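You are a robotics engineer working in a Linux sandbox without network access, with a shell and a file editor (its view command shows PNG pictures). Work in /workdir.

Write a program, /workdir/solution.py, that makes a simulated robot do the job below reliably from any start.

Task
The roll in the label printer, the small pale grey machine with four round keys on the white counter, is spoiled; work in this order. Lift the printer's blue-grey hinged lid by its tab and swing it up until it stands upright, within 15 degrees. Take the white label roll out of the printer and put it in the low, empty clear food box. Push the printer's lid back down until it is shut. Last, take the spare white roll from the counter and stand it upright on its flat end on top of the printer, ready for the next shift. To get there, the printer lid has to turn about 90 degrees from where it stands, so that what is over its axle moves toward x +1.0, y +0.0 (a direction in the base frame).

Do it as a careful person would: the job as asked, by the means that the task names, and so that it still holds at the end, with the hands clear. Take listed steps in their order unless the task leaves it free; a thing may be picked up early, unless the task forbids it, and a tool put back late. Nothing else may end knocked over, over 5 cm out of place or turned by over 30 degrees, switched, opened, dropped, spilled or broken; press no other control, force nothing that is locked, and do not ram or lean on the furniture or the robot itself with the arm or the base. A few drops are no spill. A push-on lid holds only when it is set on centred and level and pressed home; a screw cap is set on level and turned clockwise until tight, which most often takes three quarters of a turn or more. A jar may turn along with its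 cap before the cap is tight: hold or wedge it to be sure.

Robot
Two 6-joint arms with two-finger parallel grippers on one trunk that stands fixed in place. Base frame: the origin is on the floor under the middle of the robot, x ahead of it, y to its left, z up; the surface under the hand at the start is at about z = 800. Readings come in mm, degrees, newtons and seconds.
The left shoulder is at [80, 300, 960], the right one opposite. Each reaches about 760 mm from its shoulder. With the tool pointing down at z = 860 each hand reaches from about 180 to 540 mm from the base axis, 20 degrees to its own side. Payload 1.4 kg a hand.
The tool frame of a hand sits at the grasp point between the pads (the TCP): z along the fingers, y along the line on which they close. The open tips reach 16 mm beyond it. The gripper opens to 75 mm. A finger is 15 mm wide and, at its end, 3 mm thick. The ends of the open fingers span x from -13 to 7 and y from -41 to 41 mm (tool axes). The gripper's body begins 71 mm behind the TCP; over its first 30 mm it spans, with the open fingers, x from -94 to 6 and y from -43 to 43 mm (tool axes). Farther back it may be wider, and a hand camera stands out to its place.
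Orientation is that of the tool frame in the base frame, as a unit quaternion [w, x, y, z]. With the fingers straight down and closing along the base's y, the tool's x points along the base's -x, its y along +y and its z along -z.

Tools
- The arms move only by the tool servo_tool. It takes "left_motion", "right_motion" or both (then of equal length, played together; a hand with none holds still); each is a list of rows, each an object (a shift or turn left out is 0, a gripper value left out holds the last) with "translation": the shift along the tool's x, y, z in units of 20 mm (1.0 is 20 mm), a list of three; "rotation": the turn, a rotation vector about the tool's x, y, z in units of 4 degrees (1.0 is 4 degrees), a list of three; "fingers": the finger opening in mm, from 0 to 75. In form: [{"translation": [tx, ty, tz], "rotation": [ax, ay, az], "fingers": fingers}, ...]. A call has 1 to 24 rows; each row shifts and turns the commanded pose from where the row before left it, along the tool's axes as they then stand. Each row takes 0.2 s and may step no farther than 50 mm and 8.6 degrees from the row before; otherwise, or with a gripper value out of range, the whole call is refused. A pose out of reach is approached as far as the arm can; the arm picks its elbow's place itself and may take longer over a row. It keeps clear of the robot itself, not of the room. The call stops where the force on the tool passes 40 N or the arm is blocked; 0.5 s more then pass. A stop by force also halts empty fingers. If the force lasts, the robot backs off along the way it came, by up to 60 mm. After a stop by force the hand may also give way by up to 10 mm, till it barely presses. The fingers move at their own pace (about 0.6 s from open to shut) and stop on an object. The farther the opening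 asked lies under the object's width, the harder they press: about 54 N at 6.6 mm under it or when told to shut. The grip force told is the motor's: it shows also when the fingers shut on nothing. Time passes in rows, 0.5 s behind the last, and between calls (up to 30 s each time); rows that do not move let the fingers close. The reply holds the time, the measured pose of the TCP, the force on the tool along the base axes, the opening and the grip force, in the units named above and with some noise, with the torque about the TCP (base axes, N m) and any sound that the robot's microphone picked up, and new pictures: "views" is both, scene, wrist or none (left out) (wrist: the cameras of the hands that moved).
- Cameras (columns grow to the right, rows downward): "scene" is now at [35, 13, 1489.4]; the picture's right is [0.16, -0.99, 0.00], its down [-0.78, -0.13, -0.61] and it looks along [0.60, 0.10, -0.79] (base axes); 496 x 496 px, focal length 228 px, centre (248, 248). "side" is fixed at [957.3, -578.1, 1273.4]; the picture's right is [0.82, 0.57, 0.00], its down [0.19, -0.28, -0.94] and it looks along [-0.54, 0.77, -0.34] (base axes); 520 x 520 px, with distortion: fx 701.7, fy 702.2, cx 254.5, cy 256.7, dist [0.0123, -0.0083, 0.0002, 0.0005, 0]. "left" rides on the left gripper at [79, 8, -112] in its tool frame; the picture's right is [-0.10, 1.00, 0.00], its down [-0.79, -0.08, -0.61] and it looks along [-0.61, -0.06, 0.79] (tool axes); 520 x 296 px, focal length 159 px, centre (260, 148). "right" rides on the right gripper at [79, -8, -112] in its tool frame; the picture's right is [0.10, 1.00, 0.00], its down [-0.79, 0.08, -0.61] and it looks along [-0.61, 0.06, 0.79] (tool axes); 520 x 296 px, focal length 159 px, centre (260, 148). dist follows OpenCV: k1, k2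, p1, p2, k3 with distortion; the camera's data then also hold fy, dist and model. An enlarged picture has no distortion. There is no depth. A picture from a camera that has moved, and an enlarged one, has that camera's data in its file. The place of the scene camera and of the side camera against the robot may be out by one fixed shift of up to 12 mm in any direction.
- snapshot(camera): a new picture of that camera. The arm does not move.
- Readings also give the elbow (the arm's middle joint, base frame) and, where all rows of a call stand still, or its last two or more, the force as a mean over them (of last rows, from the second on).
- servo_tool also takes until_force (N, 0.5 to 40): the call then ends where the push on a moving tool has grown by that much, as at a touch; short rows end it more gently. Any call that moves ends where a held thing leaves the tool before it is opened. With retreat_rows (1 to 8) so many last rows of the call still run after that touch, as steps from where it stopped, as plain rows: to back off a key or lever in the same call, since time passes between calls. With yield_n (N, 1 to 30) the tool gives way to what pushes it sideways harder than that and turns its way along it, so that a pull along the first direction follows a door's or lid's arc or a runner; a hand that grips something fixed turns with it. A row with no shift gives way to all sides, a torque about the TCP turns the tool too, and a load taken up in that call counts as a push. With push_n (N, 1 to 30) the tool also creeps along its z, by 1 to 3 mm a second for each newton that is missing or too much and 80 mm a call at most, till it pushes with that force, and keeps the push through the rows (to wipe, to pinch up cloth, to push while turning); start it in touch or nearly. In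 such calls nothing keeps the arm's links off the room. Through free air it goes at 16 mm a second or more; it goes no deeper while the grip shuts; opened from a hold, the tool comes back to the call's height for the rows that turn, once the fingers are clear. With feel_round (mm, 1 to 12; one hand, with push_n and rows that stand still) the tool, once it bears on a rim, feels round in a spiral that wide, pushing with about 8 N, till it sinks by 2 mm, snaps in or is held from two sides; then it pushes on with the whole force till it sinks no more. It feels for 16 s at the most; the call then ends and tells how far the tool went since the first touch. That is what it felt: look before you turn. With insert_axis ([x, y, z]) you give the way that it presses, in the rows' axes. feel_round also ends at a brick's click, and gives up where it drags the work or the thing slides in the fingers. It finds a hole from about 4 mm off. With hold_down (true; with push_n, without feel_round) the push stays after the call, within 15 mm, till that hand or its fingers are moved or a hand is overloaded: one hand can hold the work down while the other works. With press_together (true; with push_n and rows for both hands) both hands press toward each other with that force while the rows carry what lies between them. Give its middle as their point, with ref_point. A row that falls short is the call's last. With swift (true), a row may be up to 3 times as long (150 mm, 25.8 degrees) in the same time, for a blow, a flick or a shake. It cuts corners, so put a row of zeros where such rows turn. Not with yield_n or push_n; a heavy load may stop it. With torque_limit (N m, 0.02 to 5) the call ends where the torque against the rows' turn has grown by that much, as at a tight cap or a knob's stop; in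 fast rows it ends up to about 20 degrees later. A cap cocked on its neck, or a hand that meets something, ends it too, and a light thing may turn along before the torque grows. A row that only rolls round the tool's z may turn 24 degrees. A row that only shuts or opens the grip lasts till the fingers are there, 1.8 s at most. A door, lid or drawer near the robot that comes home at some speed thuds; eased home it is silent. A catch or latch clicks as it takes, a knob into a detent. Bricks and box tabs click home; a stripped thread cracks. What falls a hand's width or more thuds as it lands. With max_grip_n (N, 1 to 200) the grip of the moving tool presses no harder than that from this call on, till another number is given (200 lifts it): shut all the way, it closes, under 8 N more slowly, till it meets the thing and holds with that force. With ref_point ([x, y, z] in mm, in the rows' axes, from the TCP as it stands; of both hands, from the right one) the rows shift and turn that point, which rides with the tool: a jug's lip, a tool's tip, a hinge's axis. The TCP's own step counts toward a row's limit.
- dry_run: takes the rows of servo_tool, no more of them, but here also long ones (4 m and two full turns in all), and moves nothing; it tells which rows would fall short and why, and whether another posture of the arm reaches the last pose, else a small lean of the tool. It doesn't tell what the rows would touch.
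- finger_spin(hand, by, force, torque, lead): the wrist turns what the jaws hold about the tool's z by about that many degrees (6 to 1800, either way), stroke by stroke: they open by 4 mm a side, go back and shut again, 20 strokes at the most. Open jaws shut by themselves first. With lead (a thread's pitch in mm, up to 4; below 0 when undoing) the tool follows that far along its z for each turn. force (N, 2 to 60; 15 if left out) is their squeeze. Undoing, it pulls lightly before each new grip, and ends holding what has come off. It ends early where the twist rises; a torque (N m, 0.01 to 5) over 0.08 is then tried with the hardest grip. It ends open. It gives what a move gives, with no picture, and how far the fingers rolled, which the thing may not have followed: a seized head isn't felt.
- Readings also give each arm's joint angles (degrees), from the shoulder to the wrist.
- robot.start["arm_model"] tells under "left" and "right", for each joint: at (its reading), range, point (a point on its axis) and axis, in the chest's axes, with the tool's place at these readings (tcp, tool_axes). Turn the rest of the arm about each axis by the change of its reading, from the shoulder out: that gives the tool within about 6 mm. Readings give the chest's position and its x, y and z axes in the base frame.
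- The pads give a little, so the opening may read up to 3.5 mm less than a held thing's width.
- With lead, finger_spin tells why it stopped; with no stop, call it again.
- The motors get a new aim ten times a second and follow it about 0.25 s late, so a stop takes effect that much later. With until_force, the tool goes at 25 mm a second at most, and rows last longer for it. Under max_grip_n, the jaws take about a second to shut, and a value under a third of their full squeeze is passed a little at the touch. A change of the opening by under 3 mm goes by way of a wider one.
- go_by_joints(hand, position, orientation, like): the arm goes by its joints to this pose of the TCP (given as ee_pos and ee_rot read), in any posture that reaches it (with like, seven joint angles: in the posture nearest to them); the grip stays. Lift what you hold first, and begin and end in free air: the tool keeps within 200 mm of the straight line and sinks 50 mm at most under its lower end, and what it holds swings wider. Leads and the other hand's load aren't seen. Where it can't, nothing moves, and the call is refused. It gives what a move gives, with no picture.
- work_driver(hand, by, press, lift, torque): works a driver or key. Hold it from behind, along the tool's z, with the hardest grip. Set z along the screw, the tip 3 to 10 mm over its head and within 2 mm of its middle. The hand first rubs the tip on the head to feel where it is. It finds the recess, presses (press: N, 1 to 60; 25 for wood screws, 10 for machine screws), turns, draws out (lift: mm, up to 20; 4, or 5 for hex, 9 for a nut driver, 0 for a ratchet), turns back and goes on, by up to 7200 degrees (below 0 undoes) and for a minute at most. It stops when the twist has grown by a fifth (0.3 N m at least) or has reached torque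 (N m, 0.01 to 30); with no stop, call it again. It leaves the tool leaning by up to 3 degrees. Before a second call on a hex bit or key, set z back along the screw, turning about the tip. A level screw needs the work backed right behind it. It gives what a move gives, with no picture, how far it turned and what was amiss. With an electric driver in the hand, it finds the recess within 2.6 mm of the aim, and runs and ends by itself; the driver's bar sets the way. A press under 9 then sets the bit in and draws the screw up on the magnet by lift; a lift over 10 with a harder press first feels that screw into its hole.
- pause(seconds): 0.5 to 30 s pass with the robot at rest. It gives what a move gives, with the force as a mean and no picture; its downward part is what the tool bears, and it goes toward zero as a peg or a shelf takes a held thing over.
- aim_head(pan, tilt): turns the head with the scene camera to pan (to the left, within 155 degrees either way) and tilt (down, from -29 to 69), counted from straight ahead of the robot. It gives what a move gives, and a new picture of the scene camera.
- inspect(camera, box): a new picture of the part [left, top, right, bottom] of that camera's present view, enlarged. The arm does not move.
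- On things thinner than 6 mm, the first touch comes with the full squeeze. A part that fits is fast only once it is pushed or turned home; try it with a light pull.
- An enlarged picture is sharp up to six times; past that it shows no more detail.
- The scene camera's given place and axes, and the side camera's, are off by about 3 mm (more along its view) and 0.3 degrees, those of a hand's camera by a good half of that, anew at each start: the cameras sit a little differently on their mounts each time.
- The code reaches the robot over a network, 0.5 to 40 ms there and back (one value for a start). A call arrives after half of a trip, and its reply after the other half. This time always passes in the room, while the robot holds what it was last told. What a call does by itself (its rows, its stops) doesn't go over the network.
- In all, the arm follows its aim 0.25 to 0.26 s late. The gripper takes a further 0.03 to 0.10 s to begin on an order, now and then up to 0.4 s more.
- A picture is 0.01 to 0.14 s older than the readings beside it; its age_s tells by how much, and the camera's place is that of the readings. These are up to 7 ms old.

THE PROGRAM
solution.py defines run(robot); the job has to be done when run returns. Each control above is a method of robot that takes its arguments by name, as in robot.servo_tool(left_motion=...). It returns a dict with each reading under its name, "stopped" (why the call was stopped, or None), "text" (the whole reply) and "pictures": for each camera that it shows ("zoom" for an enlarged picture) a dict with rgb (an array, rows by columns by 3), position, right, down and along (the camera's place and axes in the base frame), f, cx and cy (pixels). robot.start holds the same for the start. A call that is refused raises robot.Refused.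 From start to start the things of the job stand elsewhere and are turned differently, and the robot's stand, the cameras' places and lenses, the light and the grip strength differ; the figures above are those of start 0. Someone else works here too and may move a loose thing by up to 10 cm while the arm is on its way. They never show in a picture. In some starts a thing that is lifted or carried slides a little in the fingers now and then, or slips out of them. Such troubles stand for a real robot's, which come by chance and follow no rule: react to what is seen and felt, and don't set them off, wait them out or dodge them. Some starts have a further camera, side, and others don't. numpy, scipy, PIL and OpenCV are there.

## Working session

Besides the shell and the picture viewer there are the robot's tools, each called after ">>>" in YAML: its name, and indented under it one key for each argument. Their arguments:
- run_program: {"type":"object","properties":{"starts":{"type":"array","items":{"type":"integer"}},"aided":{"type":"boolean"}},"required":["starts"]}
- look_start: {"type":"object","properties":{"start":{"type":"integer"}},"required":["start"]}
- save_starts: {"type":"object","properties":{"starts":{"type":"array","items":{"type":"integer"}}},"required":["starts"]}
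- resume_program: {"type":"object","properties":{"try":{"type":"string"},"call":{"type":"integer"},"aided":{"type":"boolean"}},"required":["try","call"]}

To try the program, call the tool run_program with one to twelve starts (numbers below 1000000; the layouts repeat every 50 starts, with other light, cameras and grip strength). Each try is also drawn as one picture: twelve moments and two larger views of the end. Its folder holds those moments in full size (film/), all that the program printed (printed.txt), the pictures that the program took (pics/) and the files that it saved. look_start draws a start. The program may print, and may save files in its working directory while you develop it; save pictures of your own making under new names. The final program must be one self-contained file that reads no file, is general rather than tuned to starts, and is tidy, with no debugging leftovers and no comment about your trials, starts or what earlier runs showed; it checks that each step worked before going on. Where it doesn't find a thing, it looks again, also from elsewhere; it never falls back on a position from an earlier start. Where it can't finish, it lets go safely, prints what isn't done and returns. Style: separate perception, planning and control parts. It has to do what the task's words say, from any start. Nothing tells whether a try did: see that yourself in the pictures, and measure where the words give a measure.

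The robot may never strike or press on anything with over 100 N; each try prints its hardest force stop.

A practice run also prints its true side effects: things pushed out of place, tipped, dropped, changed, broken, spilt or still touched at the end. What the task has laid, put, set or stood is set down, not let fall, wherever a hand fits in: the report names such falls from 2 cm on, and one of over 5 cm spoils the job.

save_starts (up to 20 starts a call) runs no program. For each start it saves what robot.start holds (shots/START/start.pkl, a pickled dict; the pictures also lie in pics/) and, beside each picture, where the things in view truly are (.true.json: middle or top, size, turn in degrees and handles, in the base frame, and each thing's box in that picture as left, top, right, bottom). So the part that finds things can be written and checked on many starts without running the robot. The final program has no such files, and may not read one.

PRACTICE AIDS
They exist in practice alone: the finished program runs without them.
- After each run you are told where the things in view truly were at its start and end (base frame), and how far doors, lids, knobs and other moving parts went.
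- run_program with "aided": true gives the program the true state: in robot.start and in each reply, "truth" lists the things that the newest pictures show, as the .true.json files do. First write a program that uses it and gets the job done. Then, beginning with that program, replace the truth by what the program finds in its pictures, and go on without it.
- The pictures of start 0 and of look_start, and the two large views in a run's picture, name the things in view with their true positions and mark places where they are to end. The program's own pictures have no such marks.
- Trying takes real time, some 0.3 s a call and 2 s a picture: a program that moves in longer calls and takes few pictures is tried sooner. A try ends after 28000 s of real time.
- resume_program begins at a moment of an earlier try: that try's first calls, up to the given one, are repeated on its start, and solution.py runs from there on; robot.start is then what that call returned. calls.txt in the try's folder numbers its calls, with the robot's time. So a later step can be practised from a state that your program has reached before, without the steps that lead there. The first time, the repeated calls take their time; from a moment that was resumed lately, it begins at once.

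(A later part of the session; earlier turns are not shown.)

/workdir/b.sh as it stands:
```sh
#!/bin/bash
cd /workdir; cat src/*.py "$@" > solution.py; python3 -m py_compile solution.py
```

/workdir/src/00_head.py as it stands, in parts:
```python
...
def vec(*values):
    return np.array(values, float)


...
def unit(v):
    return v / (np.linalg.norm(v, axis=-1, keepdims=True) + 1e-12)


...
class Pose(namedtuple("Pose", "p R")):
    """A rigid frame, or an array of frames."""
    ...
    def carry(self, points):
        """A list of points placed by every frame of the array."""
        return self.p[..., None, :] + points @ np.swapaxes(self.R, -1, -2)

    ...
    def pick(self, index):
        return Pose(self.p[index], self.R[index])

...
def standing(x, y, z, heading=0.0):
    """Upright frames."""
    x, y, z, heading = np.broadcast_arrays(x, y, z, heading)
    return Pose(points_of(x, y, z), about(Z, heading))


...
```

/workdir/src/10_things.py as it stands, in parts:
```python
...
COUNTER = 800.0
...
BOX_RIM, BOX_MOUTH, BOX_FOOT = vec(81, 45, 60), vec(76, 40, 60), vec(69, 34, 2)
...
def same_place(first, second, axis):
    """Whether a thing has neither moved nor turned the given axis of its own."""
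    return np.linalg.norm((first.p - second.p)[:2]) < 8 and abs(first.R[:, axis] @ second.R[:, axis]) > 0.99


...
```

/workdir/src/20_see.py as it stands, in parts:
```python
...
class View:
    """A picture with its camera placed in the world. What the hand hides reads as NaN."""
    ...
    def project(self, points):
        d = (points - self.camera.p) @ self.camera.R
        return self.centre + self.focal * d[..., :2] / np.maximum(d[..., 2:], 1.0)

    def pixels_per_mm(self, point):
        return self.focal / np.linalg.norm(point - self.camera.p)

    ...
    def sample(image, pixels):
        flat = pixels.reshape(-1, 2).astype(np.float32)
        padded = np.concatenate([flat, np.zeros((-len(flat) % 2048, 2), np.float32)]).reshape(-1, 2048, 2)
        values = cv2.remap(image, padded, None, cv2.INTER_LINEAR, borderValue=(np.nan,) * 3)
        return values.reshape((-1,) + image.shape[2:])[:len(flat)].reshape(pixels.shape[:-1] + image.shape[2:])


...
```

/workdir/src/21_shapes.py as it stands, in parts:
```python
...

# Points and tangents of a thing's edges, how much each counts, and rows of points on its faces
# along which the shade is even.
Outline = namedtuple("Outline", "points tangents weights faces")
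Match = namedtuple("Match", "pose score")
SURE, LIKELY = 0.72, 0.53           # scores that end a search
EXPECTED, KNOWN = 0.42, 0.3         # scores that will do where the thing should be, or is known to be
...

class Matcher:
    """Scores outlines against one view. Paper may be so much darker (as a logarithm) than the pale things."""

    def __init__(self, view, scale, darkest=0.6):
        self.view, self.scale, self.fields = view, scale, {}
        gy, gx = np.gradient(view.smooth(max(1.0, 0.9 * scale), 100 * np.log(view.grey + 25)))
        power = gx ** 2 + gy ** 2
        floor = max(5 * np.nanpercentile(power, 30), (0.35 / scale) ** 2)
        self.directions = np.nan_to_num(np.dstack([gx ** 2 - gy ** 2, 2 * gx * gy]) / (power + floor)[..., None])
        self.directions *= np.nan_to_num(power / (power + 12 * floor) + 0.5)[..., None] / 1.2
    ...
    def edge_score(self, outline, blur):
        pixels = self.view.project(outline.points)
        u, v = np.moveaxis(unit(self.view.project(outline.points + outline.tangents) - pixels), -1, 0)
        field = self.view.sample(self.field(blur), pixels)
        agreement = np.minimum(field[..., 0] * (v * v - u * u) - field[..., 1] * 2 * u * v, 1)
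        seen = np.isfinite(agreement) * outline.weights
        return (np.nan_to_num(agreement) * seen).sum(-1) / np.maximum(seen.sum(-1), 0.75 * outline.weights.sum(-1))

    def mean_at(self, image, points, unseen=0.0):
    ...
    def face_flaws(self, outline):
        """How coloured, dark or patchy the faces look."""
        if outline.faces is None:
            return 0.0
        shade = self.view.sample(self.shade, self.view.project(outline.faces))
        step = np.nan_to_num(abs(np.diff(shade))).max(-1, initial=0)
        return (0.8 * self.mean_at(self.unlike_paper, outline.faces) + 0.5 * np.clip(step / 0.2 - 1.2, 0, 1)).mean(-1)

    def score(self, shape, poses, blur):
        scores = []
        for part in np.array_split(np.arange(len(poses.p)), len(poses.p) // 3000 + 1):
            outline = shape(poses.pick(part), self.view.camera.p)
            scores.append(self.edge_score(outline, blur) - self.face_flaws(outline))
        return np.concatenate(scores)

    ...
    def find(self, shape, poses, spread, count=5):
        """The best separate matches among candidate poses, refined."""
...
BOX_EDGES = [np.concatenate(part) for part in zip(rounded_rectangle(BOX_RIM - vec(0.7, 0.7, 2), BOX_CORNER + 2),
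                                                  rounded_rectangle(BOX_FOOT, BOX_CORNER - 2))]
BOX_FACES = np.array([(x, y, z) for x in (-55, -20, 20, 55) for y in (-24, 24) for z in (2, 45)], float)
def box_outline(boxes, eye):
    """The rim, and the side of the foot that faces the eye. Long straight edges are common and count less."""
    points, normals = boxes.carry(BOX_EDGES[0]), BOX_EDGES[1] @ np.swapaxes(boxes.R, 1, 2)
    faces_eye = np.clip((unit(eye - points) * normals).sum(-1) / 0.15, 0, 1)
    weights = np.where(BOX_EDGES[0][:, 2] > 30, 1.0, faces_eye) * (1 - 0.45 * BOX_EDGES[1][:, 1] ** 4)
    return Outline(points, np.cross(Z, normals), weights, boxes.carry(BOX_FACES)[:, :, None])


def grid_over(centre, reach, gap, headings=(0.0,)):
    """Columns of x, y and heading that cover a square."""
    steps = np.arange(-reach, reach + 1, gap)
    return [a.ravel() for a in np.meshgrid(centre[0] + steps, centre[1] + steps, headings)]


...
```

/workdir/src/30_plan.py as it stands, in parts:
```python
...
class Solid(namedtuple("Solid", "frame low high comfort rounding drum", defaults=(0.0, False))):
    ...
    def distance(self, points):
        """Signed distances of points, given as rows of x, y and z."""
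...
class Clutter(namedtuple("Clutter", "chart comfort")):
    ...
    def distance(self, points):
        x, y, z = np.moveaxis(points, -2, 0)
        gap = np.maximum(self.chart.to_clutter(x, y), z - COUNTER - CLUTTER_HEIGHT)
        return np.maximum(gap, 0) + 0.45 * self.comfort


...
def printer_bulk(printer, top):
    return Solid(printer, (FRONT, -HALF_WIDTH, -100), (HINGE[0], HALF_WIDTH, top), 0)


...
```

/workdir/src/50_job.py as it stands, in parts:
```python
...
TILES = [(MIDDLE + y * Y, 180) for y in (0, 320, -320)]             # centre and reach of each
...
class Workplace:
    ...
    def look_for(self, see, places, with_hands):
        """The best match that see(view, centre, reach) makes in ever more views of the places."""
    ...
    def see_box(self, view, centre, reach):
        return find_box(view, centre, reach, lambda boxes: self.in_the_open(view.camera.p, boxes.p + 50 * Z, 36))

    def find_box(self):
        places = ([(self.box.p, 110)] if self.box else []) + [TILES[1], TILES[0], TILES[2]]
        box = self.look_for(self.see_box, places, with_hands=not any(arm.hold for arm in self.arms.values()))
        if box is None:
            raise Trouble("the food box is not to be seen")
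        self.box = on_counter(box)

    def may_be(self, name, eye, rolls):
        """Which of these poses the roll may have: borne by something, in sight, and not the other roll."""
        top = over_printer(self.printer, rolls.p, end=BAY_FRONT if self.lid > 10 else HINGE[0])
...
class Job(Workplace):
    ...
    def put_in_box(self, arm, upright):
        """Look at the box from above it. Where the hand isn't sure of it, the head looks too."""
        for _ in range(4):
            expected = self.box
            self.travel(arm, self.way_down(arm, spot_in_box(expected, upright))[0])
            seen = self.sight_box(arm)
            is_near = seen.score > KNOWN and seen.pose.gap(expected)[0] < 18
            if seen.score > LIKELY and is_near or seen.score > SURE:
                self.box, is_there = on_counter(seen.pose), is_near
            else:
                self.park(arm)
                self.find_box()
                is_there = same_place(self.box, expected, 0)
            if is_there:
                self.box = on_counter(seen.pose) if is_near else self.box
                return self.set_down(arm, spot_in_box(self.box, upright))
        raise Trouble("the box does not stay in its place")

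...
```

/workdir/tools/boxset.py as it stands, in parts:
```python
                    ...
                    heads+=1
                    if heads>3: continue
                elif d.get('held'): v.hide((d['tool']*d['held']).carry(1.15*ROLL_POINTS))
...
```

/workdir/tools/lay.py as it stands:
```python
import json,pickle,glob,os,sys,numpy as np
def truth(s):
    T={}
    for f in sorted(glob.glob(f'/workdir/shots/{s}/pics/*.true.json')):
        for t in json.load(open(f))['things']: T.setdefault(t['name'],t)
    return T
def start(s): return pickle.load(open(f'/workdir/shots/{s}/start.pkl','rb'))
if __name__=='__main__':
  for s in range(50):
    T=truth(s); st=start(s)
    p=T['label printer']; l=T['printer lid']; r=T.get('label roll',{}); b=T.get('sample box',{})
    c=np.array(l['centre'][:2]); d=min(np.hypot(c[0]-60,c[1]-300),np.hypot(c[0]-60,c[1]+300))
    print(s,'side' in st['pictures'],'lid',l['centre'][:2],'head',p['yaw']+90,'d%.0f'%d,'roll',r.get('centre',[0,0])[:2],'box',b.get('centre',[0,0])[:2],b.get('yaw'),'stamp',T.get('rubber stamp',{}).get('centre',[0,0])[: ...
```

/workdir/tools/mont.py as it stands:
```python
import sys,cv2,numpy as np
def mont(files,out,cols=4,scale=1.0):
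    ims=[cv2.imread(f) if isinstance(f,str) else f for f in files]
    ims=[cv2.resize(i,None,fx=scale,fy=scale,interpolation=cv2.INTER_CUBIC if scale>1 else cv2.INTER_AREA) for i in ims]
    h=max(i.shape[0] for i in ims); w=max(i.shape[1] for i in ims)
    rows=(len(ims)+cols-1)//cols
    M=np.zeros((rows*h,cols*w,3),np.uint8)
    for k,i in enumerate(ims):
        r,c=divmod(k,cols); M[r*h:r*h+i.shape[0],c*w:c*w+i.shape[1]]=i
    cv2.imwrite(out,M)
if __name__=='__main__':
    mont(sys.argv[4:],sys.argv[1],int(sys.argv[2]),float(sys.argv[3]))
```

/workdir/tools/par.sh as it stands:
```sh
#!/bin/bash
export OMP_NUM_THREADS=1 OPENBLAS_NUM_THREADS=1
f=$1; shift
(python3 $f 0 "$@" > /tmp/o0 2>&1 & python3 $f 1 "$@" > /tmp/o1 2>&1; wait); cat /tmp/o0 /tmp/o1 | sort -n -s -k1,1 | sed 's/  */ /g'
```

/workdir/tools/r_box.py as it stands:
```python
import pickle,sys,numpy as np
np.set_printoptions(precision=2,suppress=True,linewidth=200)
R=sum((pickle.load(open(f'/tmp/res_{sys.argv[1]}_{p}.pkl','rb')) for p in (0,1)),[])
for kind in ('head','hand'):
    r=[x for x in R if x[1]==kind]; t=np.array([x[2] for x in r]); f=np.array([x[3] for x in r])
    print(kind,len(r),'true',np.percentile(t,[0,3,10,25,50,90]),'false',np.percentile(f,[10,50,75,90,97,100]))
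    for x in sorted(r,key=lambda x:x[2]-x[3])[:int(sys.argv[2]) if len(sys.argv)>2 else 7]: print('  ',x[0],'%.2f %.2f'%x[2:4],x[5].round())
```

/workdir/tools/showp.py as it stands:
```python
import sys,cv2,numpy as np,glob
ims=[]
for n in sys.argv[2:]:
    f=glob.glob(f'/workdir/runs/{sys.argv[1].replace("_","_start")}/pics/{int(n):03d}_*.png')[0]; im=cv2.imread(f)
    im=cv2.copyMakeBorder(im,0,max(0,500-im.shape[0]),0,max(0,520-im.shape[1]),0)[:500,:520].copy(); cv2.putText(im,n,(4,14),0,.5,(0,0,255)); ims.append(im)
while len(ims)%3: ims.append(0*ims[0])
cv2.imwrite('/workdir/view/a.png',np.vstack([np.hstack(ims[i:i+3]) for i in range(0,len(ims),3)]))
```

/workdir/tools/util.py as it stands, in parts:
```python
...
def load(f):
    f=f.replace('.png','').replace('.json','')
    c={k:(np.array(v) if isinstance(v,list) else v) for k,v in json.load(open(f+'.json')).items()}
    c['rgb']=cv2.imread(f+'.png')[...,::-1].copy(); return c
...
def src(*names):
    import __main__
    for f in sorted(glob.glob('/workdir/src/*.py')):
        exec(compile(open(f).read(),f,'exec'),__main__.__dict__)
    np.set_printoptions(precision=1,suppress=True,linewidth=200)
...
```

```bash
cd /workdir; cat > /tmp/variant.py <<'E'
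import os
A=dict(w=0.5,sat=0.04,top=0.35,d0=1.5,d1=1.3,k=0.3); A.update(eval(os.environ.get('V','{}')))
_ang=np.degrees(np.arctan2(BOX_EDGES[0][:,1]/BOX_RIM[1],BOX_EDGES[0][:,0]/BOX_RIM[0]))
SECT=np.array([abs((_ang-a+180)%360-180)<=A.get('half',60) for a in range(0,360,45)],float)
class BoxMatcher(Matcher):
    def score(self, shape, poses, blur):
        scores=[]
        for part in np.array_split(np.arange(len(poses.p)), len(poses.p) // 3000 + 1):
            boxes=poses.pick(part); eye=self.view.camera.p
            outline = shape(boxes, eye)
            normals = BOX_EDGES[1] @ np.swapaxes(boxes.R, 1, 2)
            facing_eye=(unit(eye-outline.points)*normals).sum(-1)
            rim=BOX_EDGES[0][:,2]>30
            sign=np.where(rim,np.where(facing_eye>0.2,0,1.0),np.clip((facing_eye-0.1)/0.1,0,1))
            d=(A['d0']+A['d1']*blur)*normals
            step=self.view.sample(self.shade,self.view.project(outline.points-d))-self.view.sample(self.shade,self.view.project(outline.points+d))
            agree=np.clip(step/A['sat'],-1,1)*np.clip(1-(abs(step)-A['top'])/0.2,0,1)
            w=abs(sign)*np.isfinite(step)
            s=(np.nan_to_num(agree)*sign).sum(-1)/np.maximum(w.sum(-1),0.75*abs(sign).sum(-1))
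            pixels = self.view.project(outline.points)
            u, v = np.moveaxis(unit(self.view.project(outline.points + outline.tangents) - pixels), -1, 0)
            field = self.view.sample(self.field(blur), pixels)
            ag = np.minimum(field[..., 0] * (v * v - u * u) - field[..., 1] * 2 * u * v, 1)
            seen = np.isfinite(ag) * outline.weights
            e=(np.nan_to_num(ag) * seen).sum(-1) / np.maximum(seen.sum(-1), 0.75 * outline.weights.sum(-1))
            tot=(1-A['w'])*e+A['w']*s
            num=(np.nan_to_num(ag)*seen+np.nan_to_num(agree)*sign)@SECT.T; den=(seen+w)@SECT.T
            weakest=((num+3*tot[:,None])/(den+3)).min(-1)
            scores.append((1-A['k'])*tot+A['k']*weakest - self.face_flaws(outline))
        return np.concatenate(scores)
def find_box(view, centre, reach, possible):
    x, y, heading = grid_over(centre, reach, 8, np.arange(0, 180, 7.5))
    boxes, matcher = standing(x, y, COUNTER, heading), BoxMatcher(view, view.pixels_per_mm(centre))
    return matcher.find(box_outline, boxes.pick(possible(boxes)), (5, 5, 2, 0, 0, 5))
E
for v in "{'k':0.5}" "{'k':1.0}" "{'k':0.5,'half':90}"; do echo "== $v"; V="$v" tools/par.sh tools/t_box.py s; python3 tools/r_box.py s 3; done
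```

```text
== {'k':0.5}
head 87 true [0.33 0.45 0.57 0.73 0.81 0.9 ] false [0.16 0.23 0.29 0.35 0.39 0.4 ]
   020_112:8 0.38 0.35 [169.  -1.  -0.]
   026_1029:102 0.33 0.25 [ 151. -127.    2.]
   021_135:8 0.48 0.37 [175. -28.  -2.]
hand 18 true [0.34 0.36 0.52 0.64 0.78 0.86] false [0.18 0.23 0.27 0.29 0.3  0.31]
   020_102:91 0.34 0.20 [ 78. -65.   0.]
   024_202:123 0.39 0.18 [ 76. -70.  -1.]
   013_3:92 0.58 0.26 [ -61. -102.   -0.]
== {'k':1.0}
head 87 true [0.   0.12 0.4  0.68 0.79 0.89] false [0.1  0.17 0.23 0.27 0.33 0.34]
   020_126:8 0.00 0.23 [185. -81.  -0.]
   026_1026:9 0.00 0.23 [198. -66.   1.]
   020_114:8 0.00 0.22 [189. -14.   0.]
hand 18 true [0.   0.   0.   0.43 0.64 0.85] false [0.14 0.2  0.23 0.29 0.32 0.34]
   024_202:123 0.00 0.23 [ 76. -83.   2.]
   013_3:92 0.00 0.23 [-74. -47.  -1.]
   025_310:112 0.00 0.16 [ 56. -77.  -0.]
== {'k':0.5,'half':90}
head 87 true [0.45 0.51 0.6  0.75 0.83 0.91] false [0.16 0.23 0.29 0.37 0.39 0.4 ]
   020_112:8 0.45 0.38 [175. 109.  -0.]
   024_203:8 0.51 0.38 [183. 110.   1.]
   021_135:8 0.53 0.39 [184.  82.   0.]
hand 18 true [0.41 0.44 0.54 0.68 0.78 0.87] false [0.18 0.27 0.28 0.32 0.34 0.35]
   024_202:123 0.47 0.27 [ 78. -65.   3.]
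   020_102:91 0.41 0.21 [ 82. -66.   1.]
   013_3:92 0.57 0.24 [-93. -57.  -2.]
```

```bash
cd /workdir; grep -n "Outline(" src/*.py; grep -n "_replace(faces" src/*.py; cat src/20_see.py | sed -n 1,80p; cat tools/util.py; cat dev/trace.py | head -80
```

```text
src/21_shapes.py:126:    return Outline(frames.carry(points), tangents @ np.swapaxes(frames.R, 1, 2), weights,
src/21_shapes.py:155:    return Outline(points, np.cross(Z, normals), weights, boxes.carry(BOX_FACES)[:, :, None])
src/21_shapes.py:229:    outline = Outline(lids.carry(LID_EDGES[:, 0]), LID_EDGES[:, 1] @ np.swapaxes(lids.R, 1, 2),
src/21_shapes.py:132:    return roll_outline(rolls, eye)._replace(faces=None)
# ======================================================================================
# Perception
# ======================================================================================

class View:
    """A picture with its camera placed in the world. What the hand hides reads as NaN."""

    def __init__(self, picture, correction=None):
        self.rgb = np.asarray(picture["rgb"]).astype(np.float32)
        axes = np.stack([picture["right"], picture["down"], picture["along"]], 1)
        self.camera = Pose(np.array(picture["position"], float), Rotation.from_matrix(axes).as_matrix())
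        if correction is not None:
            self.camera = correction * self.camera
        self.focal, self.centre = picture["f"], vec(picture["cx"], picture["cy"]) - 0.5
        self.grey = self.rgb.mean(2)
        self.hidden = np.zeros(self.grey.shape, np.uint8)

    def project(self, points):
        d = (points - self.camera.p) @ self.camera.R
        return self.centre + self.focal * d[..., :2] / np.maximum(d[..., 2:], 1.0)

    def pixels_per_mm(self, point):
        return self.focal / np.linalg.norm(point - self.camera.p)

    def box_around(self, points):
        """The part of the picture, of the picture's own shape, that shows these points."""
        size = vec(*self.grey.shape[::-1])
        pixels = np.clip(self.project(points), 0, size)
        extent = size * np.clip((np.ptp(pixels, axis=0) / size).max(), 1 / 6, 1)
        corner = np.clip((pixels.min(0) + pixels.max(0) - extent) / 2, 0, size - extent)
        return [int(round(v)) for v in (*corner, *(corner + extent))]

    def hide(self, points):
        """Mask the convex solid spanned by these points."""
        ahead = points[(points - self.camera.p) @ self.camera.R[:, 2] > 10]
        if len(ahead) > 2:
            hull = cv2.convexHull(np.clip(self.project(ahead), -5000, 5000).astype(np.int32))
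            cv2.fillConvexPoly(self.hidden, hull, 1)

    def smooth(self, blur, image=None):
        image = self.grey if image is None else image
        shown = (self.hidden == 0).astype(np.float32)
        weight = cv2.GaussianBlur(shown, (0, 0), blur)
        out = cv2.GaussianBlur(image * shown, (0, 0), blur) / (weight + 1e-6)
        return np.where(shown > 0, out, np.nan).astype(np.float32)

    @staticmethod
    def sample(image, pixels):
        flat = pixels.reshape(-1, 2).astype(np.float32)
        padded = np.concatenate([flat, np.zeros((-len(flat) % 2048, 2), np.float32)]).reshape(-1, 2048, 2)
        values = cv2.remap(image, padded, None, cv2.INTER_LINEAR, borderValue=(np.nan,) * 3)
        return values.reshape((-1,) + image.shape[2:])[:len(flat)].reshape(pixels.shape[:-1] + image.shape[2:])


# ---- Edge models: rows of (point, tangent, direction toward the brighter side) ----

def line_edges(start, end, bright, gap=4.0):
    start, end = vec(*start), vec(*end)
    count = max(3, int(np.linalg.norm(end - start) / gap))
    points = start + np.linspace(0.05, 0.95, count)[:, None] * (end - start)
    return np.stack(np.broadcast_arrays(points, unit(end - start), vec(*bright)), 1)


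def dark_rectangle_edges(x0, x1, y0, y1):
    return np.concatenate([line_edges((x0, y0, 0), (x0, y1, 0), -X), line_edges((x1, y0, 0), (x1, y1, 0), X),
                           line_edges((x0, y0, 0), (x1, y0, 0), -Y), line_edges((x0, y1, 0), (x1, y1, 0), Y)])


def circle_edges(centre, radius, outward, count):
    out = apply(about(Z, np.arange(count) * 360 / count), X)
    return np.stack([centre + radius * out, np.cross(Z, out), outward * out], 1)


PANEL_EDGES = np.concatenate(
    [dark_rectangle_edges(PANEL[0], PANEL[1], -PANEL[2], PANEL[2]), dark_rectangle_edges(*DISPLAY),
     dark_rectangle_edges(DISPLAY[0], DISPLAY[1], -DISPLAY[3], -DISPLAY[2])]
    + [circle_edges(vec(KEY_X, y, KEY_TOP), radius, outward, 10)
       for y in KEY_YS for radius, outward in zip(KEY_RING, (1, -1))])

Fit = namedtuple("Fit", "pose support covariance")
import sys,json,glob,os,pickle
sys.path.insert(0,'/workdir/tools')
import numpy as np, cv2
from mont import mont
from lay import truth,start
def load(f):
    f=f.replace('.png','').replace('.json','')
    c={k:(np.array(v) if isinstance(v,list) else v) for k,v in json.load(open(f+'.json')).items()}
    c['rgb']=cv2.imread(f+'.png')[...,::-1].copy(); return c
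def grid(im,a,b,k,step=10):
    for x in range(int(np.ceil(a[0]/step))*step,int(a[-1]),step):
        u=int((x-a[0])*k); cv2.line(im,(u,0),(u,14),(0,0,255),1); 
        if x%(2*step)==0: cv2.putText(im,str(x),(u-10,26),0,.4,(0,0,255))
    for y in range(int(np.ceil(b[0]/step))*step,int(b[-1]),step):
        v=int((y-b[0])*k); cv2.line(im,(0,v),(14,v),(0,0,255),1)
        if y%(2*step)==0: cv2.putText(im,str(y),(16,v+4),0,.4,(0,0,255))
def src(*names):
    import __main__
    for f in sorted(glob.glob('/workdir/src/*.py')):
        exec(compile(open(f).read(),f,'exec'),__main__.__dict__)
    np.set_printoptions(precision=1,suppress=True,linewidth=200)
def canvas(v,k=2,gamma=.7): return cv2.resize((255*(v.rgb[...,::-1]/255)**gamma).astype(np.uint8),None,fx=k,fy=k,interpolation=cv2.INTER_CUBIC)
def poly(im,v,pts,col=(0,0,255),k=2,closed=True):
    cv2.polylines(im,[np.round(((v.project(np.array(pts,float))+.5)*k-.5)*16).astype(np.int32)],closed,col,1,cv2.LINE_AA,4)
def wire(im,v,F,lo,hi,col=(0,0,255),k=2):
    c=lambda z:[F.at(np.array(p,float)) for p in ((lo[0],lo[1],z),(hi[0],lo[1],z),(hi[0],hi[1],z),(lo[0],hi[1],z))]
    poly(im,v,c(lo[2]),col,k); poly(im,v,c(hi[2]),col,k)
    for a,b in zip(c(lo[2]),c(hi[2])): poly(im,v,[a,b],col,k)
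def ring(im,v,c,ax,r,col=(0,255,0),k=2):
    ax=np.array(ax,float); a=np.cross(ax,[.3,.5,.8]); a/=np.linalg.norm(a); b=np.cross(ax,a); t=np.linspace(0,6.283,48)[:,None]
    poly(im,v,c+r*(np.cos(t)*a+np.sin(t)*b),col,k)
def true_P(s):
    import __main__ as m
    l=truth(s)['printer lid']; h=truth(s)['label printer']['yaw']+90
    return m.standing(*l['pivot'][:2],885,h)*m.Pose(np.array([-166.,0,0]),np.eye(3))

def kept(f):
    import __main__ as m
    d=pickle.load(open(f,'rb'))
    v=m.View(dict(rgb=d['rgb'],position=d['p'],right=d['R'][:,0],down=d['R'][:,1],along=d['R'][:,2],f=d['f'],cx=d['c'][0]+.5,cy=d['c'][1]+.5)); v.hidden=d['hidden']
    for k in d:
        if isinstance(d[k],tuple) and len(d[k])==2 and np.shape(d[k][1])==(3,3): d[k]=m.Pose(*d[k])
    return v,d


# ---------------- development trace ----------------
import pickle, time, functools, traceback
np.set_printoptions(precision=1, suppress=True, linewidth=200)
LOG = open('log.txt', 'w'); DEPTH = [0]; STATE = dict(n=0, t=0.0, truth={}, pic=0, last=None, job=None)
def log(*a): print(f"{STATE['n']:3d} " + ' ' * DEPTH[0], *a, file=LOG, flush=True)
def brief(x):
    if isinstance(x, Arm): return x.side
    if isinstance(x, ArmModel): return x.side
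    if isinstance(x, Pose): return f"P{x.p}/{bearing(x.R[:,0]):.1f}" if x.p.ndim == 1 else 'poses'
    if isinstance(x, Plan): return f"plan({x.side} strain {x.strain:.2f} cost {x.cost:.2f} {x.values})"
    if isinstance(x, Fit): return f"fit({brief(x.pose)} {x.support:.2f})"
    if isinstance(x, Match): return f"m({x.pose.p} ax{np.round(x.pose.R[:,2],2).tolist()} h{bearing(x.pose.R[:,0]):.0f} {x.score:.2f})"
    if isinstance(x, Pick): return ''
    if isinstance(x, Hold): return f"hold({x.roll.p})"
    if isinstance(x, (list, tuple)) and len(x) and isinstance(x[0], (Match, Plan, float)): return ' '.join(brief(v) for v in (sorted(x, key=lambda m: -m.score) if isinstance(x[0], Match) else x)[:3])
    if isinstance(x, np.ndarray) and x.ndim == 2: return f'{len(x)}pts'
    if isinstance(x, Pick): return ''
    if isinstance(x, float): return f"{x:.2f}"
    if isinstance(x, (str, bool, int, np.bool_)): return str(x)
    return ''
class Spy:
    def __init__(s, robot): s.robot = robot; s.Refused = robot.Refused; s.start = robot.start; s.note(robot.start); STATE['spy'] = s
    def note(s, r):
        STATE['t'] = r.get('time_s', STATE['t']); STATE['last'] = r
        seen = {}
        for t in r.get('truth') or []: seen.setdefault(t['name'], []).append(t)
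        for name in ('printer lid', 'label printer', 'sample box', 'label roll', 'rubber stamp'):
            if name in seen:
                d = [(t['centre'], t.get('now', t.get('yaw')), t.get('tilt', '')) for t in seen[name]]
                old = STATE['truth'].get(name, [])
                def same(a, b): return np.abs(np.subtract(a[0], b[0])).max() < 1.5 and abs(a[1] - b[1]) < 1.5 or name == 'label roll' and np.abs(np.subtract(a[0], b[0])).max() < 1.5
                new = [x for x in d if not any(same(x, o) for o in old)]
                if new and (name != 'label roll' or not STATE.get('inner')): log('      TRUE', name, str(new).replace('.0', '')); STATE['truth'][name] = (d + old)[:2] if name == 'label roll' else d
    def __getattr__(s, name):
        f = getattr(s.robot, name)
        def call(**k):
            r = f(**k); STATE['n'] += 1; s.note(r)
            extra = [l for l in r['text'].split('\n') if 'heard' in l.lower() or 'out of reach' in l]
            if r.get('stopped') or extra: log('      !!', r.get('stopped'), extra)
            return r
        return call
def traced(f, name, after=False, quiet=None):
    @functools.wraps(f)
    def g(*a, **k):
        t = time.process_time(); args = ' '.join(filter(None, (brief(x) for x in a)))
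        if not after: log(name, args); DEPTH[0] += 1
        try: r = f(*a, **k)
        except Trouble as e:
            if not getattr(e, 'told', 0): log('TROUBLE in', name, e); e.told = 1
            raise
        finally:
            if not after: DEPTH[0] -= 1
        if after and not (quiet and quiet(r)): log(name, args, '->', brief(r), f'[{time.process_time()-t:.1f}s]' if time.process_time()-t > 3 else '')
        elif not after and brief(r): log('->', brief(r))
        return r
    return g
for _n in list(globals()):
    if _n.startswith('plan_') or _n in ('fit_panel', 'find_box', 'find_rolls', 'lid_angle', 'fit_roll', 'fit_held_roll', 'fit_box', 'find_roll_in_bay'):
        globals()[_n] = traced(globals()[_n], _n, True, (lambda r: r.cost < 0.6) if _n in ('plan_transit', 'plan_look') else None)
for _c in (Workplace, Job):
    for _n, _f in list(vars(_c).items()):
        if callable(_f) and not _n.startswith('_') and _n not in ('other', 'around', 'things', 'obstacles', 'plans', 'attempt', 'travel', 'view_from', 'park', 'achieve', 'search', 'plan_relay', 'calibrate', 'sight_printer', 'nearest_first', 'neighbours', 'look_for', 'may_be', 'in_the_open', 'loose_things', 'free', 'fit_printer', 'free_spot', 'find_again', 'sight_roll', 'sight_box', 'way_down', 'planners_for', 'see_box', 'displacement', 'look_past_roll'):
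            setattr(_c, _n, traced(_f, _n))
def _state(f, name):
    def g(a, *x, **k):
        STATE['inner'] = 1
        try: return f(a, *x, **k)
        finally: STATE['inner'] = 0; STATE['spy'].note(STATE['last']); log('  .', name, a.side[0], 'at', a.pose().p, 'miss', a.pose().p - a.aim.p, 'trim', a.trim, 'F', np.round(a.value('wrist_force')), 'w', a.width())
    return g
for _n in ('enter', 'grip', 'haul'): setattr(Arm, _n, _state(getattr(Arm, _n), _n))
def _keep(f):
    def g(s, *a, **k):
        v = f(s, *a, **k)
        d = dict(rgb=v.rgb.astype(np.uint8), p=v.camera.p, R=v.camera.R, f=v.focal, c=v.centre, hidden=v.hidden, truth=STATE['last'].get('truth'))
        j = STATE['job']
        if j.printer: d['P'] = tuple(j.printer)
        if j.box: d['box'] = tuple(j.box)
        if isinstance(s, Arm):
```

```bash
cd /workdir; python3 - <<'E'
exec(open('/workdir/tools/util.py').read())
B=np.array([truth(s)['sample box']['centre'][:2] for s in range(50)])
print(B.min(0),B.max(0),np.percentile(B[:,1],[10,50,90]), B[29])
for s in (0,29):
    for k,v in truth(s).items(): print(s,k,{a:b for a,b in v.items() if a in('centre','size','yaw')})
E
cat runs/026_start1029/calls.txt | sed -n 85,112p | cut -c1-220; python3 tools/showp.py 026_1029 9 96 97 102
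```

```text
[405. 168.] [630. 398.] [235.7 289.5 364.1] [415. 377.]
0 printer lid {'centre': [592.0, 70.0, 889.0]}
0 sample box {'centre': [601.0, 271.0, 830.0], 'size': [162.0, 90.0, 61.0], 'yaw': 99.0}
0 label roll {'centre': [570.0, -72.0, 829.0], 'size': [54.0, 54.0, 58.0], 'yaw': 114.0}
0 label printer {'centre': [527.0, 70.0, 842.0], 'size': [170.0, 245.0, 85.0], 'yaw': -90.0}
0 biscuit price key {'centre': [468.0, 126.0, 887.0]}
0 rusk price key {'centre': [468.0, 89.0, 887.0]}
0 ink pad {'centre': [650.0, -280.0, 808.0], 'size': [110.0, 144.0, 16.0], 'yaw': -90.0}
0 sweets price key {'centre': [468.0, 51.0, 887.0]}
0 print key {'centre': [468.0, 14.0, 887.0]}
0 rubber stamp {'centre': [650.0, -140.0, 839.0], 'size': [62.0, 32.0, 78.0], 'yaw': -90.0}
0 left counter drawer {'centre': [570.0, 210.0, 645.0]}
0 right counter drawer {'centre': [570.0, -470.0, 645.0]}
0 shop scale tare button {'centre': [746.0, 310.0, 864.0]}
0 old price card {'centre': [747.0, -290.0, 800.0], 'size': [127.0, 76.0, 0.0], 'yaw': -90.0}
0 microfibre cloth {'centre': [571.0, -631.0, 803.0]}
0 empty roll core {'centre': [725.0, -95.0, 808.0], 'size': [16.0, 16.0, 58.0], 'yaw': -150.0}
29 printer lid {'centre': [518.0, 73.0, 889.0]}
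29 sample box {'centre': [415.0, 377.0, 830.0], 'size': [162.0, 90.0, 61.0], 'yaw': -142.0}
29 label roll {'centre': [368.0, -143.0, 829.0], 'size': [54.0, 54.0, 58.0], 'yaw': 4.0}
29 label printer {'centre': [477.0, 123.0, 842.0], 'size': [170.0, 245.0, 85.0], 'yaw': -140.0}
29 biscuit price key {'centre': [482.0, 204.0, 887.0]}
29 rusk price key {'centre': [453.0, 180.0, 887.0]}
29 sweets price key {'centre': [425.0, 156.0, 887.0]}
29 print key {'centre': [396.0, 132.0, 887.0]}
29 ink pad {'centre': [600.0, -330.0, 808.0], 'size': [110.0, 144.0, 16.0], 'yaw': -90.0}
29 rubber stamp {'centre': [600.0, -190.0, 839.0], 'size': [62.0, 32.0, 78.0], 'yaw': -90.0}
29 shop scale tare button {'centre': [696.0, 260.0, 864.0]}
29 left counter drawer {'centre': [520.0, 160.0, 645.0]}
29 old price card {'centre': [697.0, -340.0, 800.0], 'size': [127.0, 76.0, 0.0], 'yaw': -90.0}
29 empty roll core {'centre': [675.0, -145.0, 808.0], 'size': [16.0, 16.0, 58.0], 'yaw': -150.0}
29 right counter drawer {'centre': [520.0, -520.0, 645.0]}
29 label printer cord {'centre': [628.0, -36.0, 816.0]}
85 159.8 s inspect
86 160.9 s inspect
87 163.8 s aim_head
88 163.9 s inspect
89 164.6 s inspect
90 166.0 s inspect
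91 167.1 s inspect
92 179.1 s servo_tool
93 182.4 s servo_tool
94 183.7 s servo_tool
95 184.7 s servo_tool
96 185.8 s servo_tool
97 186.7 s servo_tool
98 187.6 s servo_tool
99 189.1 s servo_tool
100 191.8 s servo_tool
101 197.2 s servo_tool
102 201.3 s servo_tool
103 202.6 s servo_tool
104 203.9 s aim_head
105 203.9 s inspect
106 204.7 s inspect
107 205.3 s inspect
108 206.7 s inspect
109 207.8 s inspect
110 209.5 s inspect
111 210.0 s inspect
112 210.7 s inspect
```

View /workdir/view/a.png

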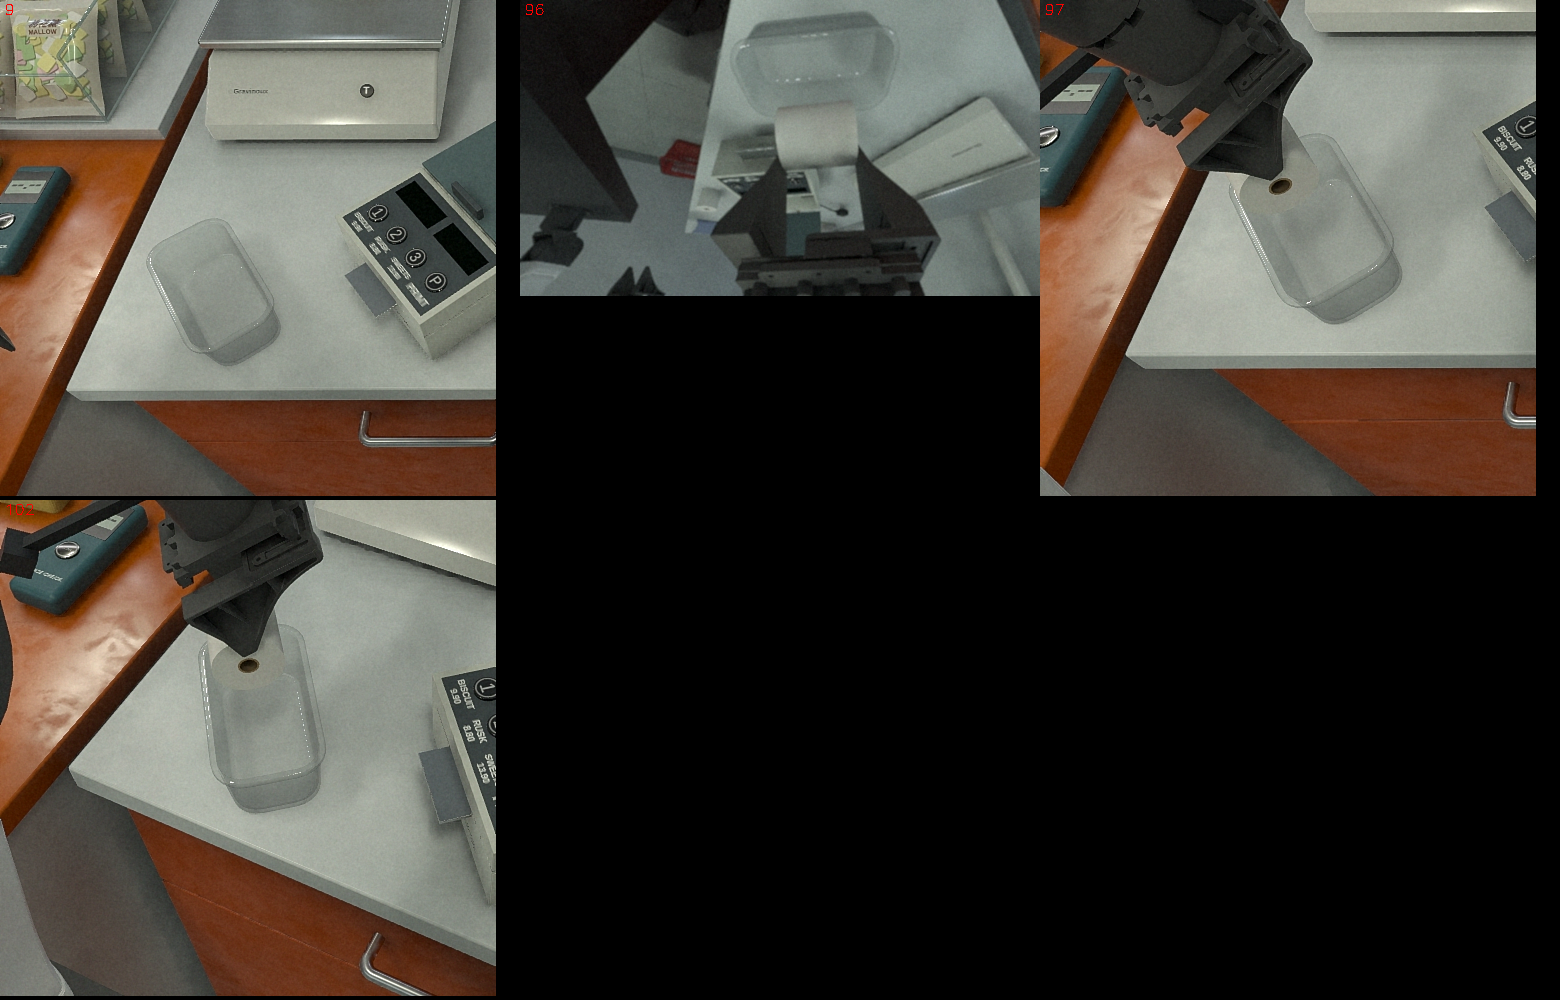

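```bash
cd /workdir; grep -n -A6 "def same_place" src/*.py; python3 - <<'E'
p='src/21_shapes.py'; s=open(p).read()
s=s.replace('''# Points and tangents of a thing's edges, how much each counts, and rows of points on its faces
# along which the shade is even.
Outline = namedtuple("Outline", "points tangents weights faces")
''','''# Points and tangents of a thing's edges, how much each counts, rows of points on its faces along which
# the shade is even, and at each point the direction toward the darker side, or zero if neither is.
Outline = namedtuple("Outline", "points tangents weights faces darker", defaults=(None,))
''')
s=s.replace('''        seen = np.isfinite(agreement) * outline.weights
        return (np.nan_to_num(agreement) * seen).sum(-1) / np.maximum(seen.sum(-1), 0.75 * outline.weights.sum(-1))
''','''        return mean_of_seen(agreement, outline.weights)

    def step_score(self, outline, blur):
        """How well the shade steps across the outline, faintly and the right way."""
        offset = (1.5 + 1.3 * blur) * unit(outline.darker)
        dark, light = (self.view.sample(self.shade, self.view.project(outline.points + d)) for d in (offset, -offset))
        agreement = np.clip((dark - light) / 0.04, -1, 1) * np.clip((0.55 - abs(dark - light)) / 0.2, 0, 1)
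        return mean_of_seen(agreement, np.linalg.norm(outline.darker, axis=-1))
''')
s=s.replace('''class Matcher:
''','''def mean_of_seen(values, weights):
    """A weighted mean that leaves out NaN, unless too much is left out."""
    seen = np.isfinite(values) * weights
    return (np.nan_to_num(values) * seen).sum(-1) / np.maximum(seen.sum(-1), 0.75 * weights.sum(-1))


class Matcher:
''')
s=s.replace('''            scores.append(self.edge_score(outline, blur) - self.face_flaws(outline))
''','''            cues = [self.edge_score] if outline.darker is None else [self.edge_score, self.step_score]
            scores.append(np.mean([cue(outline, blur) for cue in cues], 0) - self.face_flaws(outline))
''')
s=s.replace('''    """The rim, and the side of the foot that faces the eye. Long straight edges are common and count less."""
    points, normals = boxes.carry(BOX_EDGES[0]), BOX_EDGES[1] @ np.swapaxes(boxes.R, 1, 2)
    faces_eye = np.clip((unit(eye - points) * normals).sum(-1) / 0.15, 0, 1)
    weights = np.where(BOX_EDGES[0][:, 2] > 30, 1.0, faces_eye) * (1 - 0.45 * BOX_EDGES[1][:, 1] ** 4)
    return Outline(points, np.cross(Z, normals), weights, boxes.carry(BOX_FACES)[:, :, None])
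''','''    """The rim, and the side of the foot that faces the eye. Long straight edges are common and count less.
    Within its silhouette the clear plastic dims the counter a little."""
    points, normals = boxes.carry(BOX_EDGES[0]), BOX_EDGES[1] @ np.swapaxes(boxes.R, 1, 2)
    on_rim, to_eye = BOX_EDGES[0][:, 2] > 30, (unit(eye - points) * normals).sum(-1)
    weights = np.where(on_rim, 1.0, np.clip(to_eye / 0.15, 0, 1)) * (1 - 0.45 * BOX_EDGES[1][:, 1] ** 4)
    silhouette = np.where(on_rim, to_eye < 0.2, np.clip(to_eye / 0.1 - 1, 0, 1))
    return Outline(points, np.cross(Z, normals), weights, boxes.carry(BOX_FACES)[:, :, None],
                   -normals * silhouette[..., None])
''')
open(p,'w').write(s)
E
grep -n -A4 "^def unit" src/00_head.py; mv /tmp/variant.py /tmp/variant_old.py; tools/par.sh tools/t_box.py n; python3 tools/r_box.py n 5
```

```text
src/10_things.py:94:def same_place(first, second, axis):
src/10_things.py-95-    """Whether a thing has neither moved nor turned the given axis of its own."""
src/10_things.py-96-    return np.linalg.norm((first.p - second.p)[:2]) < 8 and abs(first.R[:, axis] @ second.R[:, axis]) > 0.99
src/10_things.py-97-
src/10_things.py-98-
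src/10_things.py-99-def lid_frame(printer, angle):
src/10_things.py-100-    angle = np.asarray(angle, float)
38:def unit(v):
39-    return v / (np.linalg.norm(v, axis=-1, keepdims=True) + 1e-12)
40-
41-
42-def turn(rotvec):
head 87 true [0.57 0.58 0.69 0.77 0.84 0.92] false [0.25 0.31 0.46 0.49 0.52 0.58]
   026_1026:9 0.59 0.50 [188. -58.   1.]
   020_112:8 0.58 0.47 [153. -41.  -3.]
   021_135:8 0.63 0.51 [159. -69.  -2.]
   020_126:8 0.75 0.58 [184. -77.  -0.]
   024_203:8 0.66 0.47 [149. -38.   1.]
hand 18 true [0.6  0.63 0.68 0.71 0.82 0.87] false [0.25 0.29 0.33 0.36 0.37 0.37]
   015_7:72 0.66 0.34 [-64.  89.  -3.]
   020_102:91 0.60 0.27 [ 85. -67.   0.]
   013_3:92 0.69 0.27 [-60. -92.   2.]
   024_202:123 0.69 0.27 [ 78. -66.   2.]
   026_1029:96 0.68 0.24 [98. 36.  2.]
```

```bash
cd /workdir; python3 - <<'E'
p='src/50_job.py'; s=open(p).read()
s=s.replace('''    def find_box(self):
        places = ([(self.box.p, 110)] if self.box else []) + [TILES[1], TILES[0], TILES[2]]
        box = self.look_for(self.see_box, places, with_hands=not any(arm.hold for arm in self.arms.values()))
''','''    def find_box(self):
        """Where the box was last seen, less proof will do."""
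        def see(view, centre, reach):
            return [Match(pose, score + (LIKELY - EXPECTED) * bool(self.box and same_place(pose, self.box, 0)))
                    for pose, score in self.see_box(view, centre, reach)]

        places = ([(self.box.p, 110)] if self.box else []) + [TILES[1], TILES[0], TILES[2]]
        box = self.look_for(see, places, with_hands=not any(arm.hold for arm in self.arms.values()))
''')
s=s.replace('''            if seen.score > LIKELY and is_near or seen.score > SURE:
''','''            if seen.score > (EXPECTED if is_near else SURE):
''')
open(p,'w').write(s)
E
./b.sh; sed -i 's/if heads>3: continue/if heads>6: continue/' tools/boxset.py; python3 tools/boxset.py; timeout 560 tools/par.sh tools/t_box.py n all; python3 tools/r_box.py n 8
```

```text
500 18 82
head 87 true [0.57 0.58 0.69 0.77 0.84 0.92] false [0.25 0.31 0.46 0.49 0.52 0.58]
   026_1026:9 0.59 0.50 [188. -58.   1.]
   020_112:8 0.58 0.47 [153. -41.  -3.]
   021_135:8 0.63 0.51 [159. -69.  -2.]
   020_126:8 0.75 0.58 [184. -77.  -0.]
   024_203:8 0.66 0.47 [149. -38.   1.]
   017_49:8 0.68 0.49 [151. -83.   1.]
   020_114:8 0.74 0.54 [197. -31.  -1.]
   018_31:8 0.73 0.53 [198. -61.   1.]
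hand 18 true [0.6  0.63 0.68 0.71 0.82 0.87] false [0.25 0.29 0.33 0.36 0.37 0.37]
   015_7:72 0.66 0.34 [-64.  89.  -3.]
   020_102:91 0.60 0.27 [ 85. -67.   0.]
   013_3:92 0.69 0.27 [-60. -92.   2.]
   024_202:123 0.69 0.27 [ 78. -66.   2.]
   026_1029:96 0.68 0.24 [98. 36.  2.]
   015_1:120 0.82 0.36 [-98.  87.  -2.]
   025_332:119 0.84 0.37 [89. 41. -0.]
   021_139:94 0.86 0.37 [-100.   54.    3.]
```

```bash
cd /workdir; pkill -f t_box.py; cat > tools/t_box2.py <<'E'
exec(open('/workdir/tools/util.py').read()); src()
part=int(sys.argv[1]); D=pickle.load(open('/tmp/boxset.pkl','rb'))
last={}
for o in D:
    if o[1]=='head': last[o[0].split(':')[0]]=o
keep=list(last.values())
for name,kind,d,box,P in keep[part::2]:
    v=View(dict(rgb=d['rgb'],position=d['p'],right=d['R'][:,0],down=d['R'][:,1],along=d['R'][:,2],f=d['f'],cx=d['c'][0]+.5,cy=d['c'][1]+.5)); v.hidden=d['hidden']; box=Pose(*box); P=Pose(*P)
    ms=find_box(v,box.p+vec(3,-2,0),60,lambda b:printer_bulk(P,-5).distance((b.p+50*Z).T)>36)
    m=ms[0]
    print(int(m.score*100),name,(m.pose.p-box.p).round(),round(float(np.degrees(np.arccos(min(1,abs(m.pose.R[:,0]@box.R[:,0]))))),1))
E
timeout 500 tools/par.sh tools/t_box2.py > /tmp/tb2; wc -l /tmp/tb2; head -15 /tmp/tb2; awk '{gsub(/[][]/," "); if (($3*$3+$4*$4)>250 || $6>5) print}' /tmp/tb2
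```

```text
103 /tmp/tb2
59 026_1029:107 [ 8. 5. -1.] 2.0
59 020_112:177 [-8. 6. 2.] 0.3
59 026_1026:9 [ 3. 14. 1.] 0.2
67 025_349:136 [-12. -5. 3.] 0.1
67 019_49:141 [-12. -7. 3.] 0.6
68 017_49:8 [-12. -6. 3.] 0.9
69 018_49:113 [-12. -7. 3.] 0.7
69 021_135:143 [-0. 9. 2.] 0.9
70 019_99:189 [-2. -7. 3.] 0.6
71 024_203:188 [-6. -3. 2.] 1.3
72 013_3:8 [-5. 2. 2.] 0.9
72 017_44:8 [ 9. -6. 1.] 1.3
73 014_3:158 [-4. 2. 1.] 1.9
74 014_22:114 [3. 0. 2.] 0.4
74 026_1027:9 [12. 3. 0.] 0.6
80 026_1020:9   7. 17. 3.  0.5
84 026_1022:9  17. 8. 5.  0.1
```

```bash
cd /workdir; ./b.sh; awk 'length>120' solution.py | head; python3 -c "import ast;ast.parse(open('solution.py').read())"; cp solution.py dev/solution_027.py
```

```text
(no output)
```

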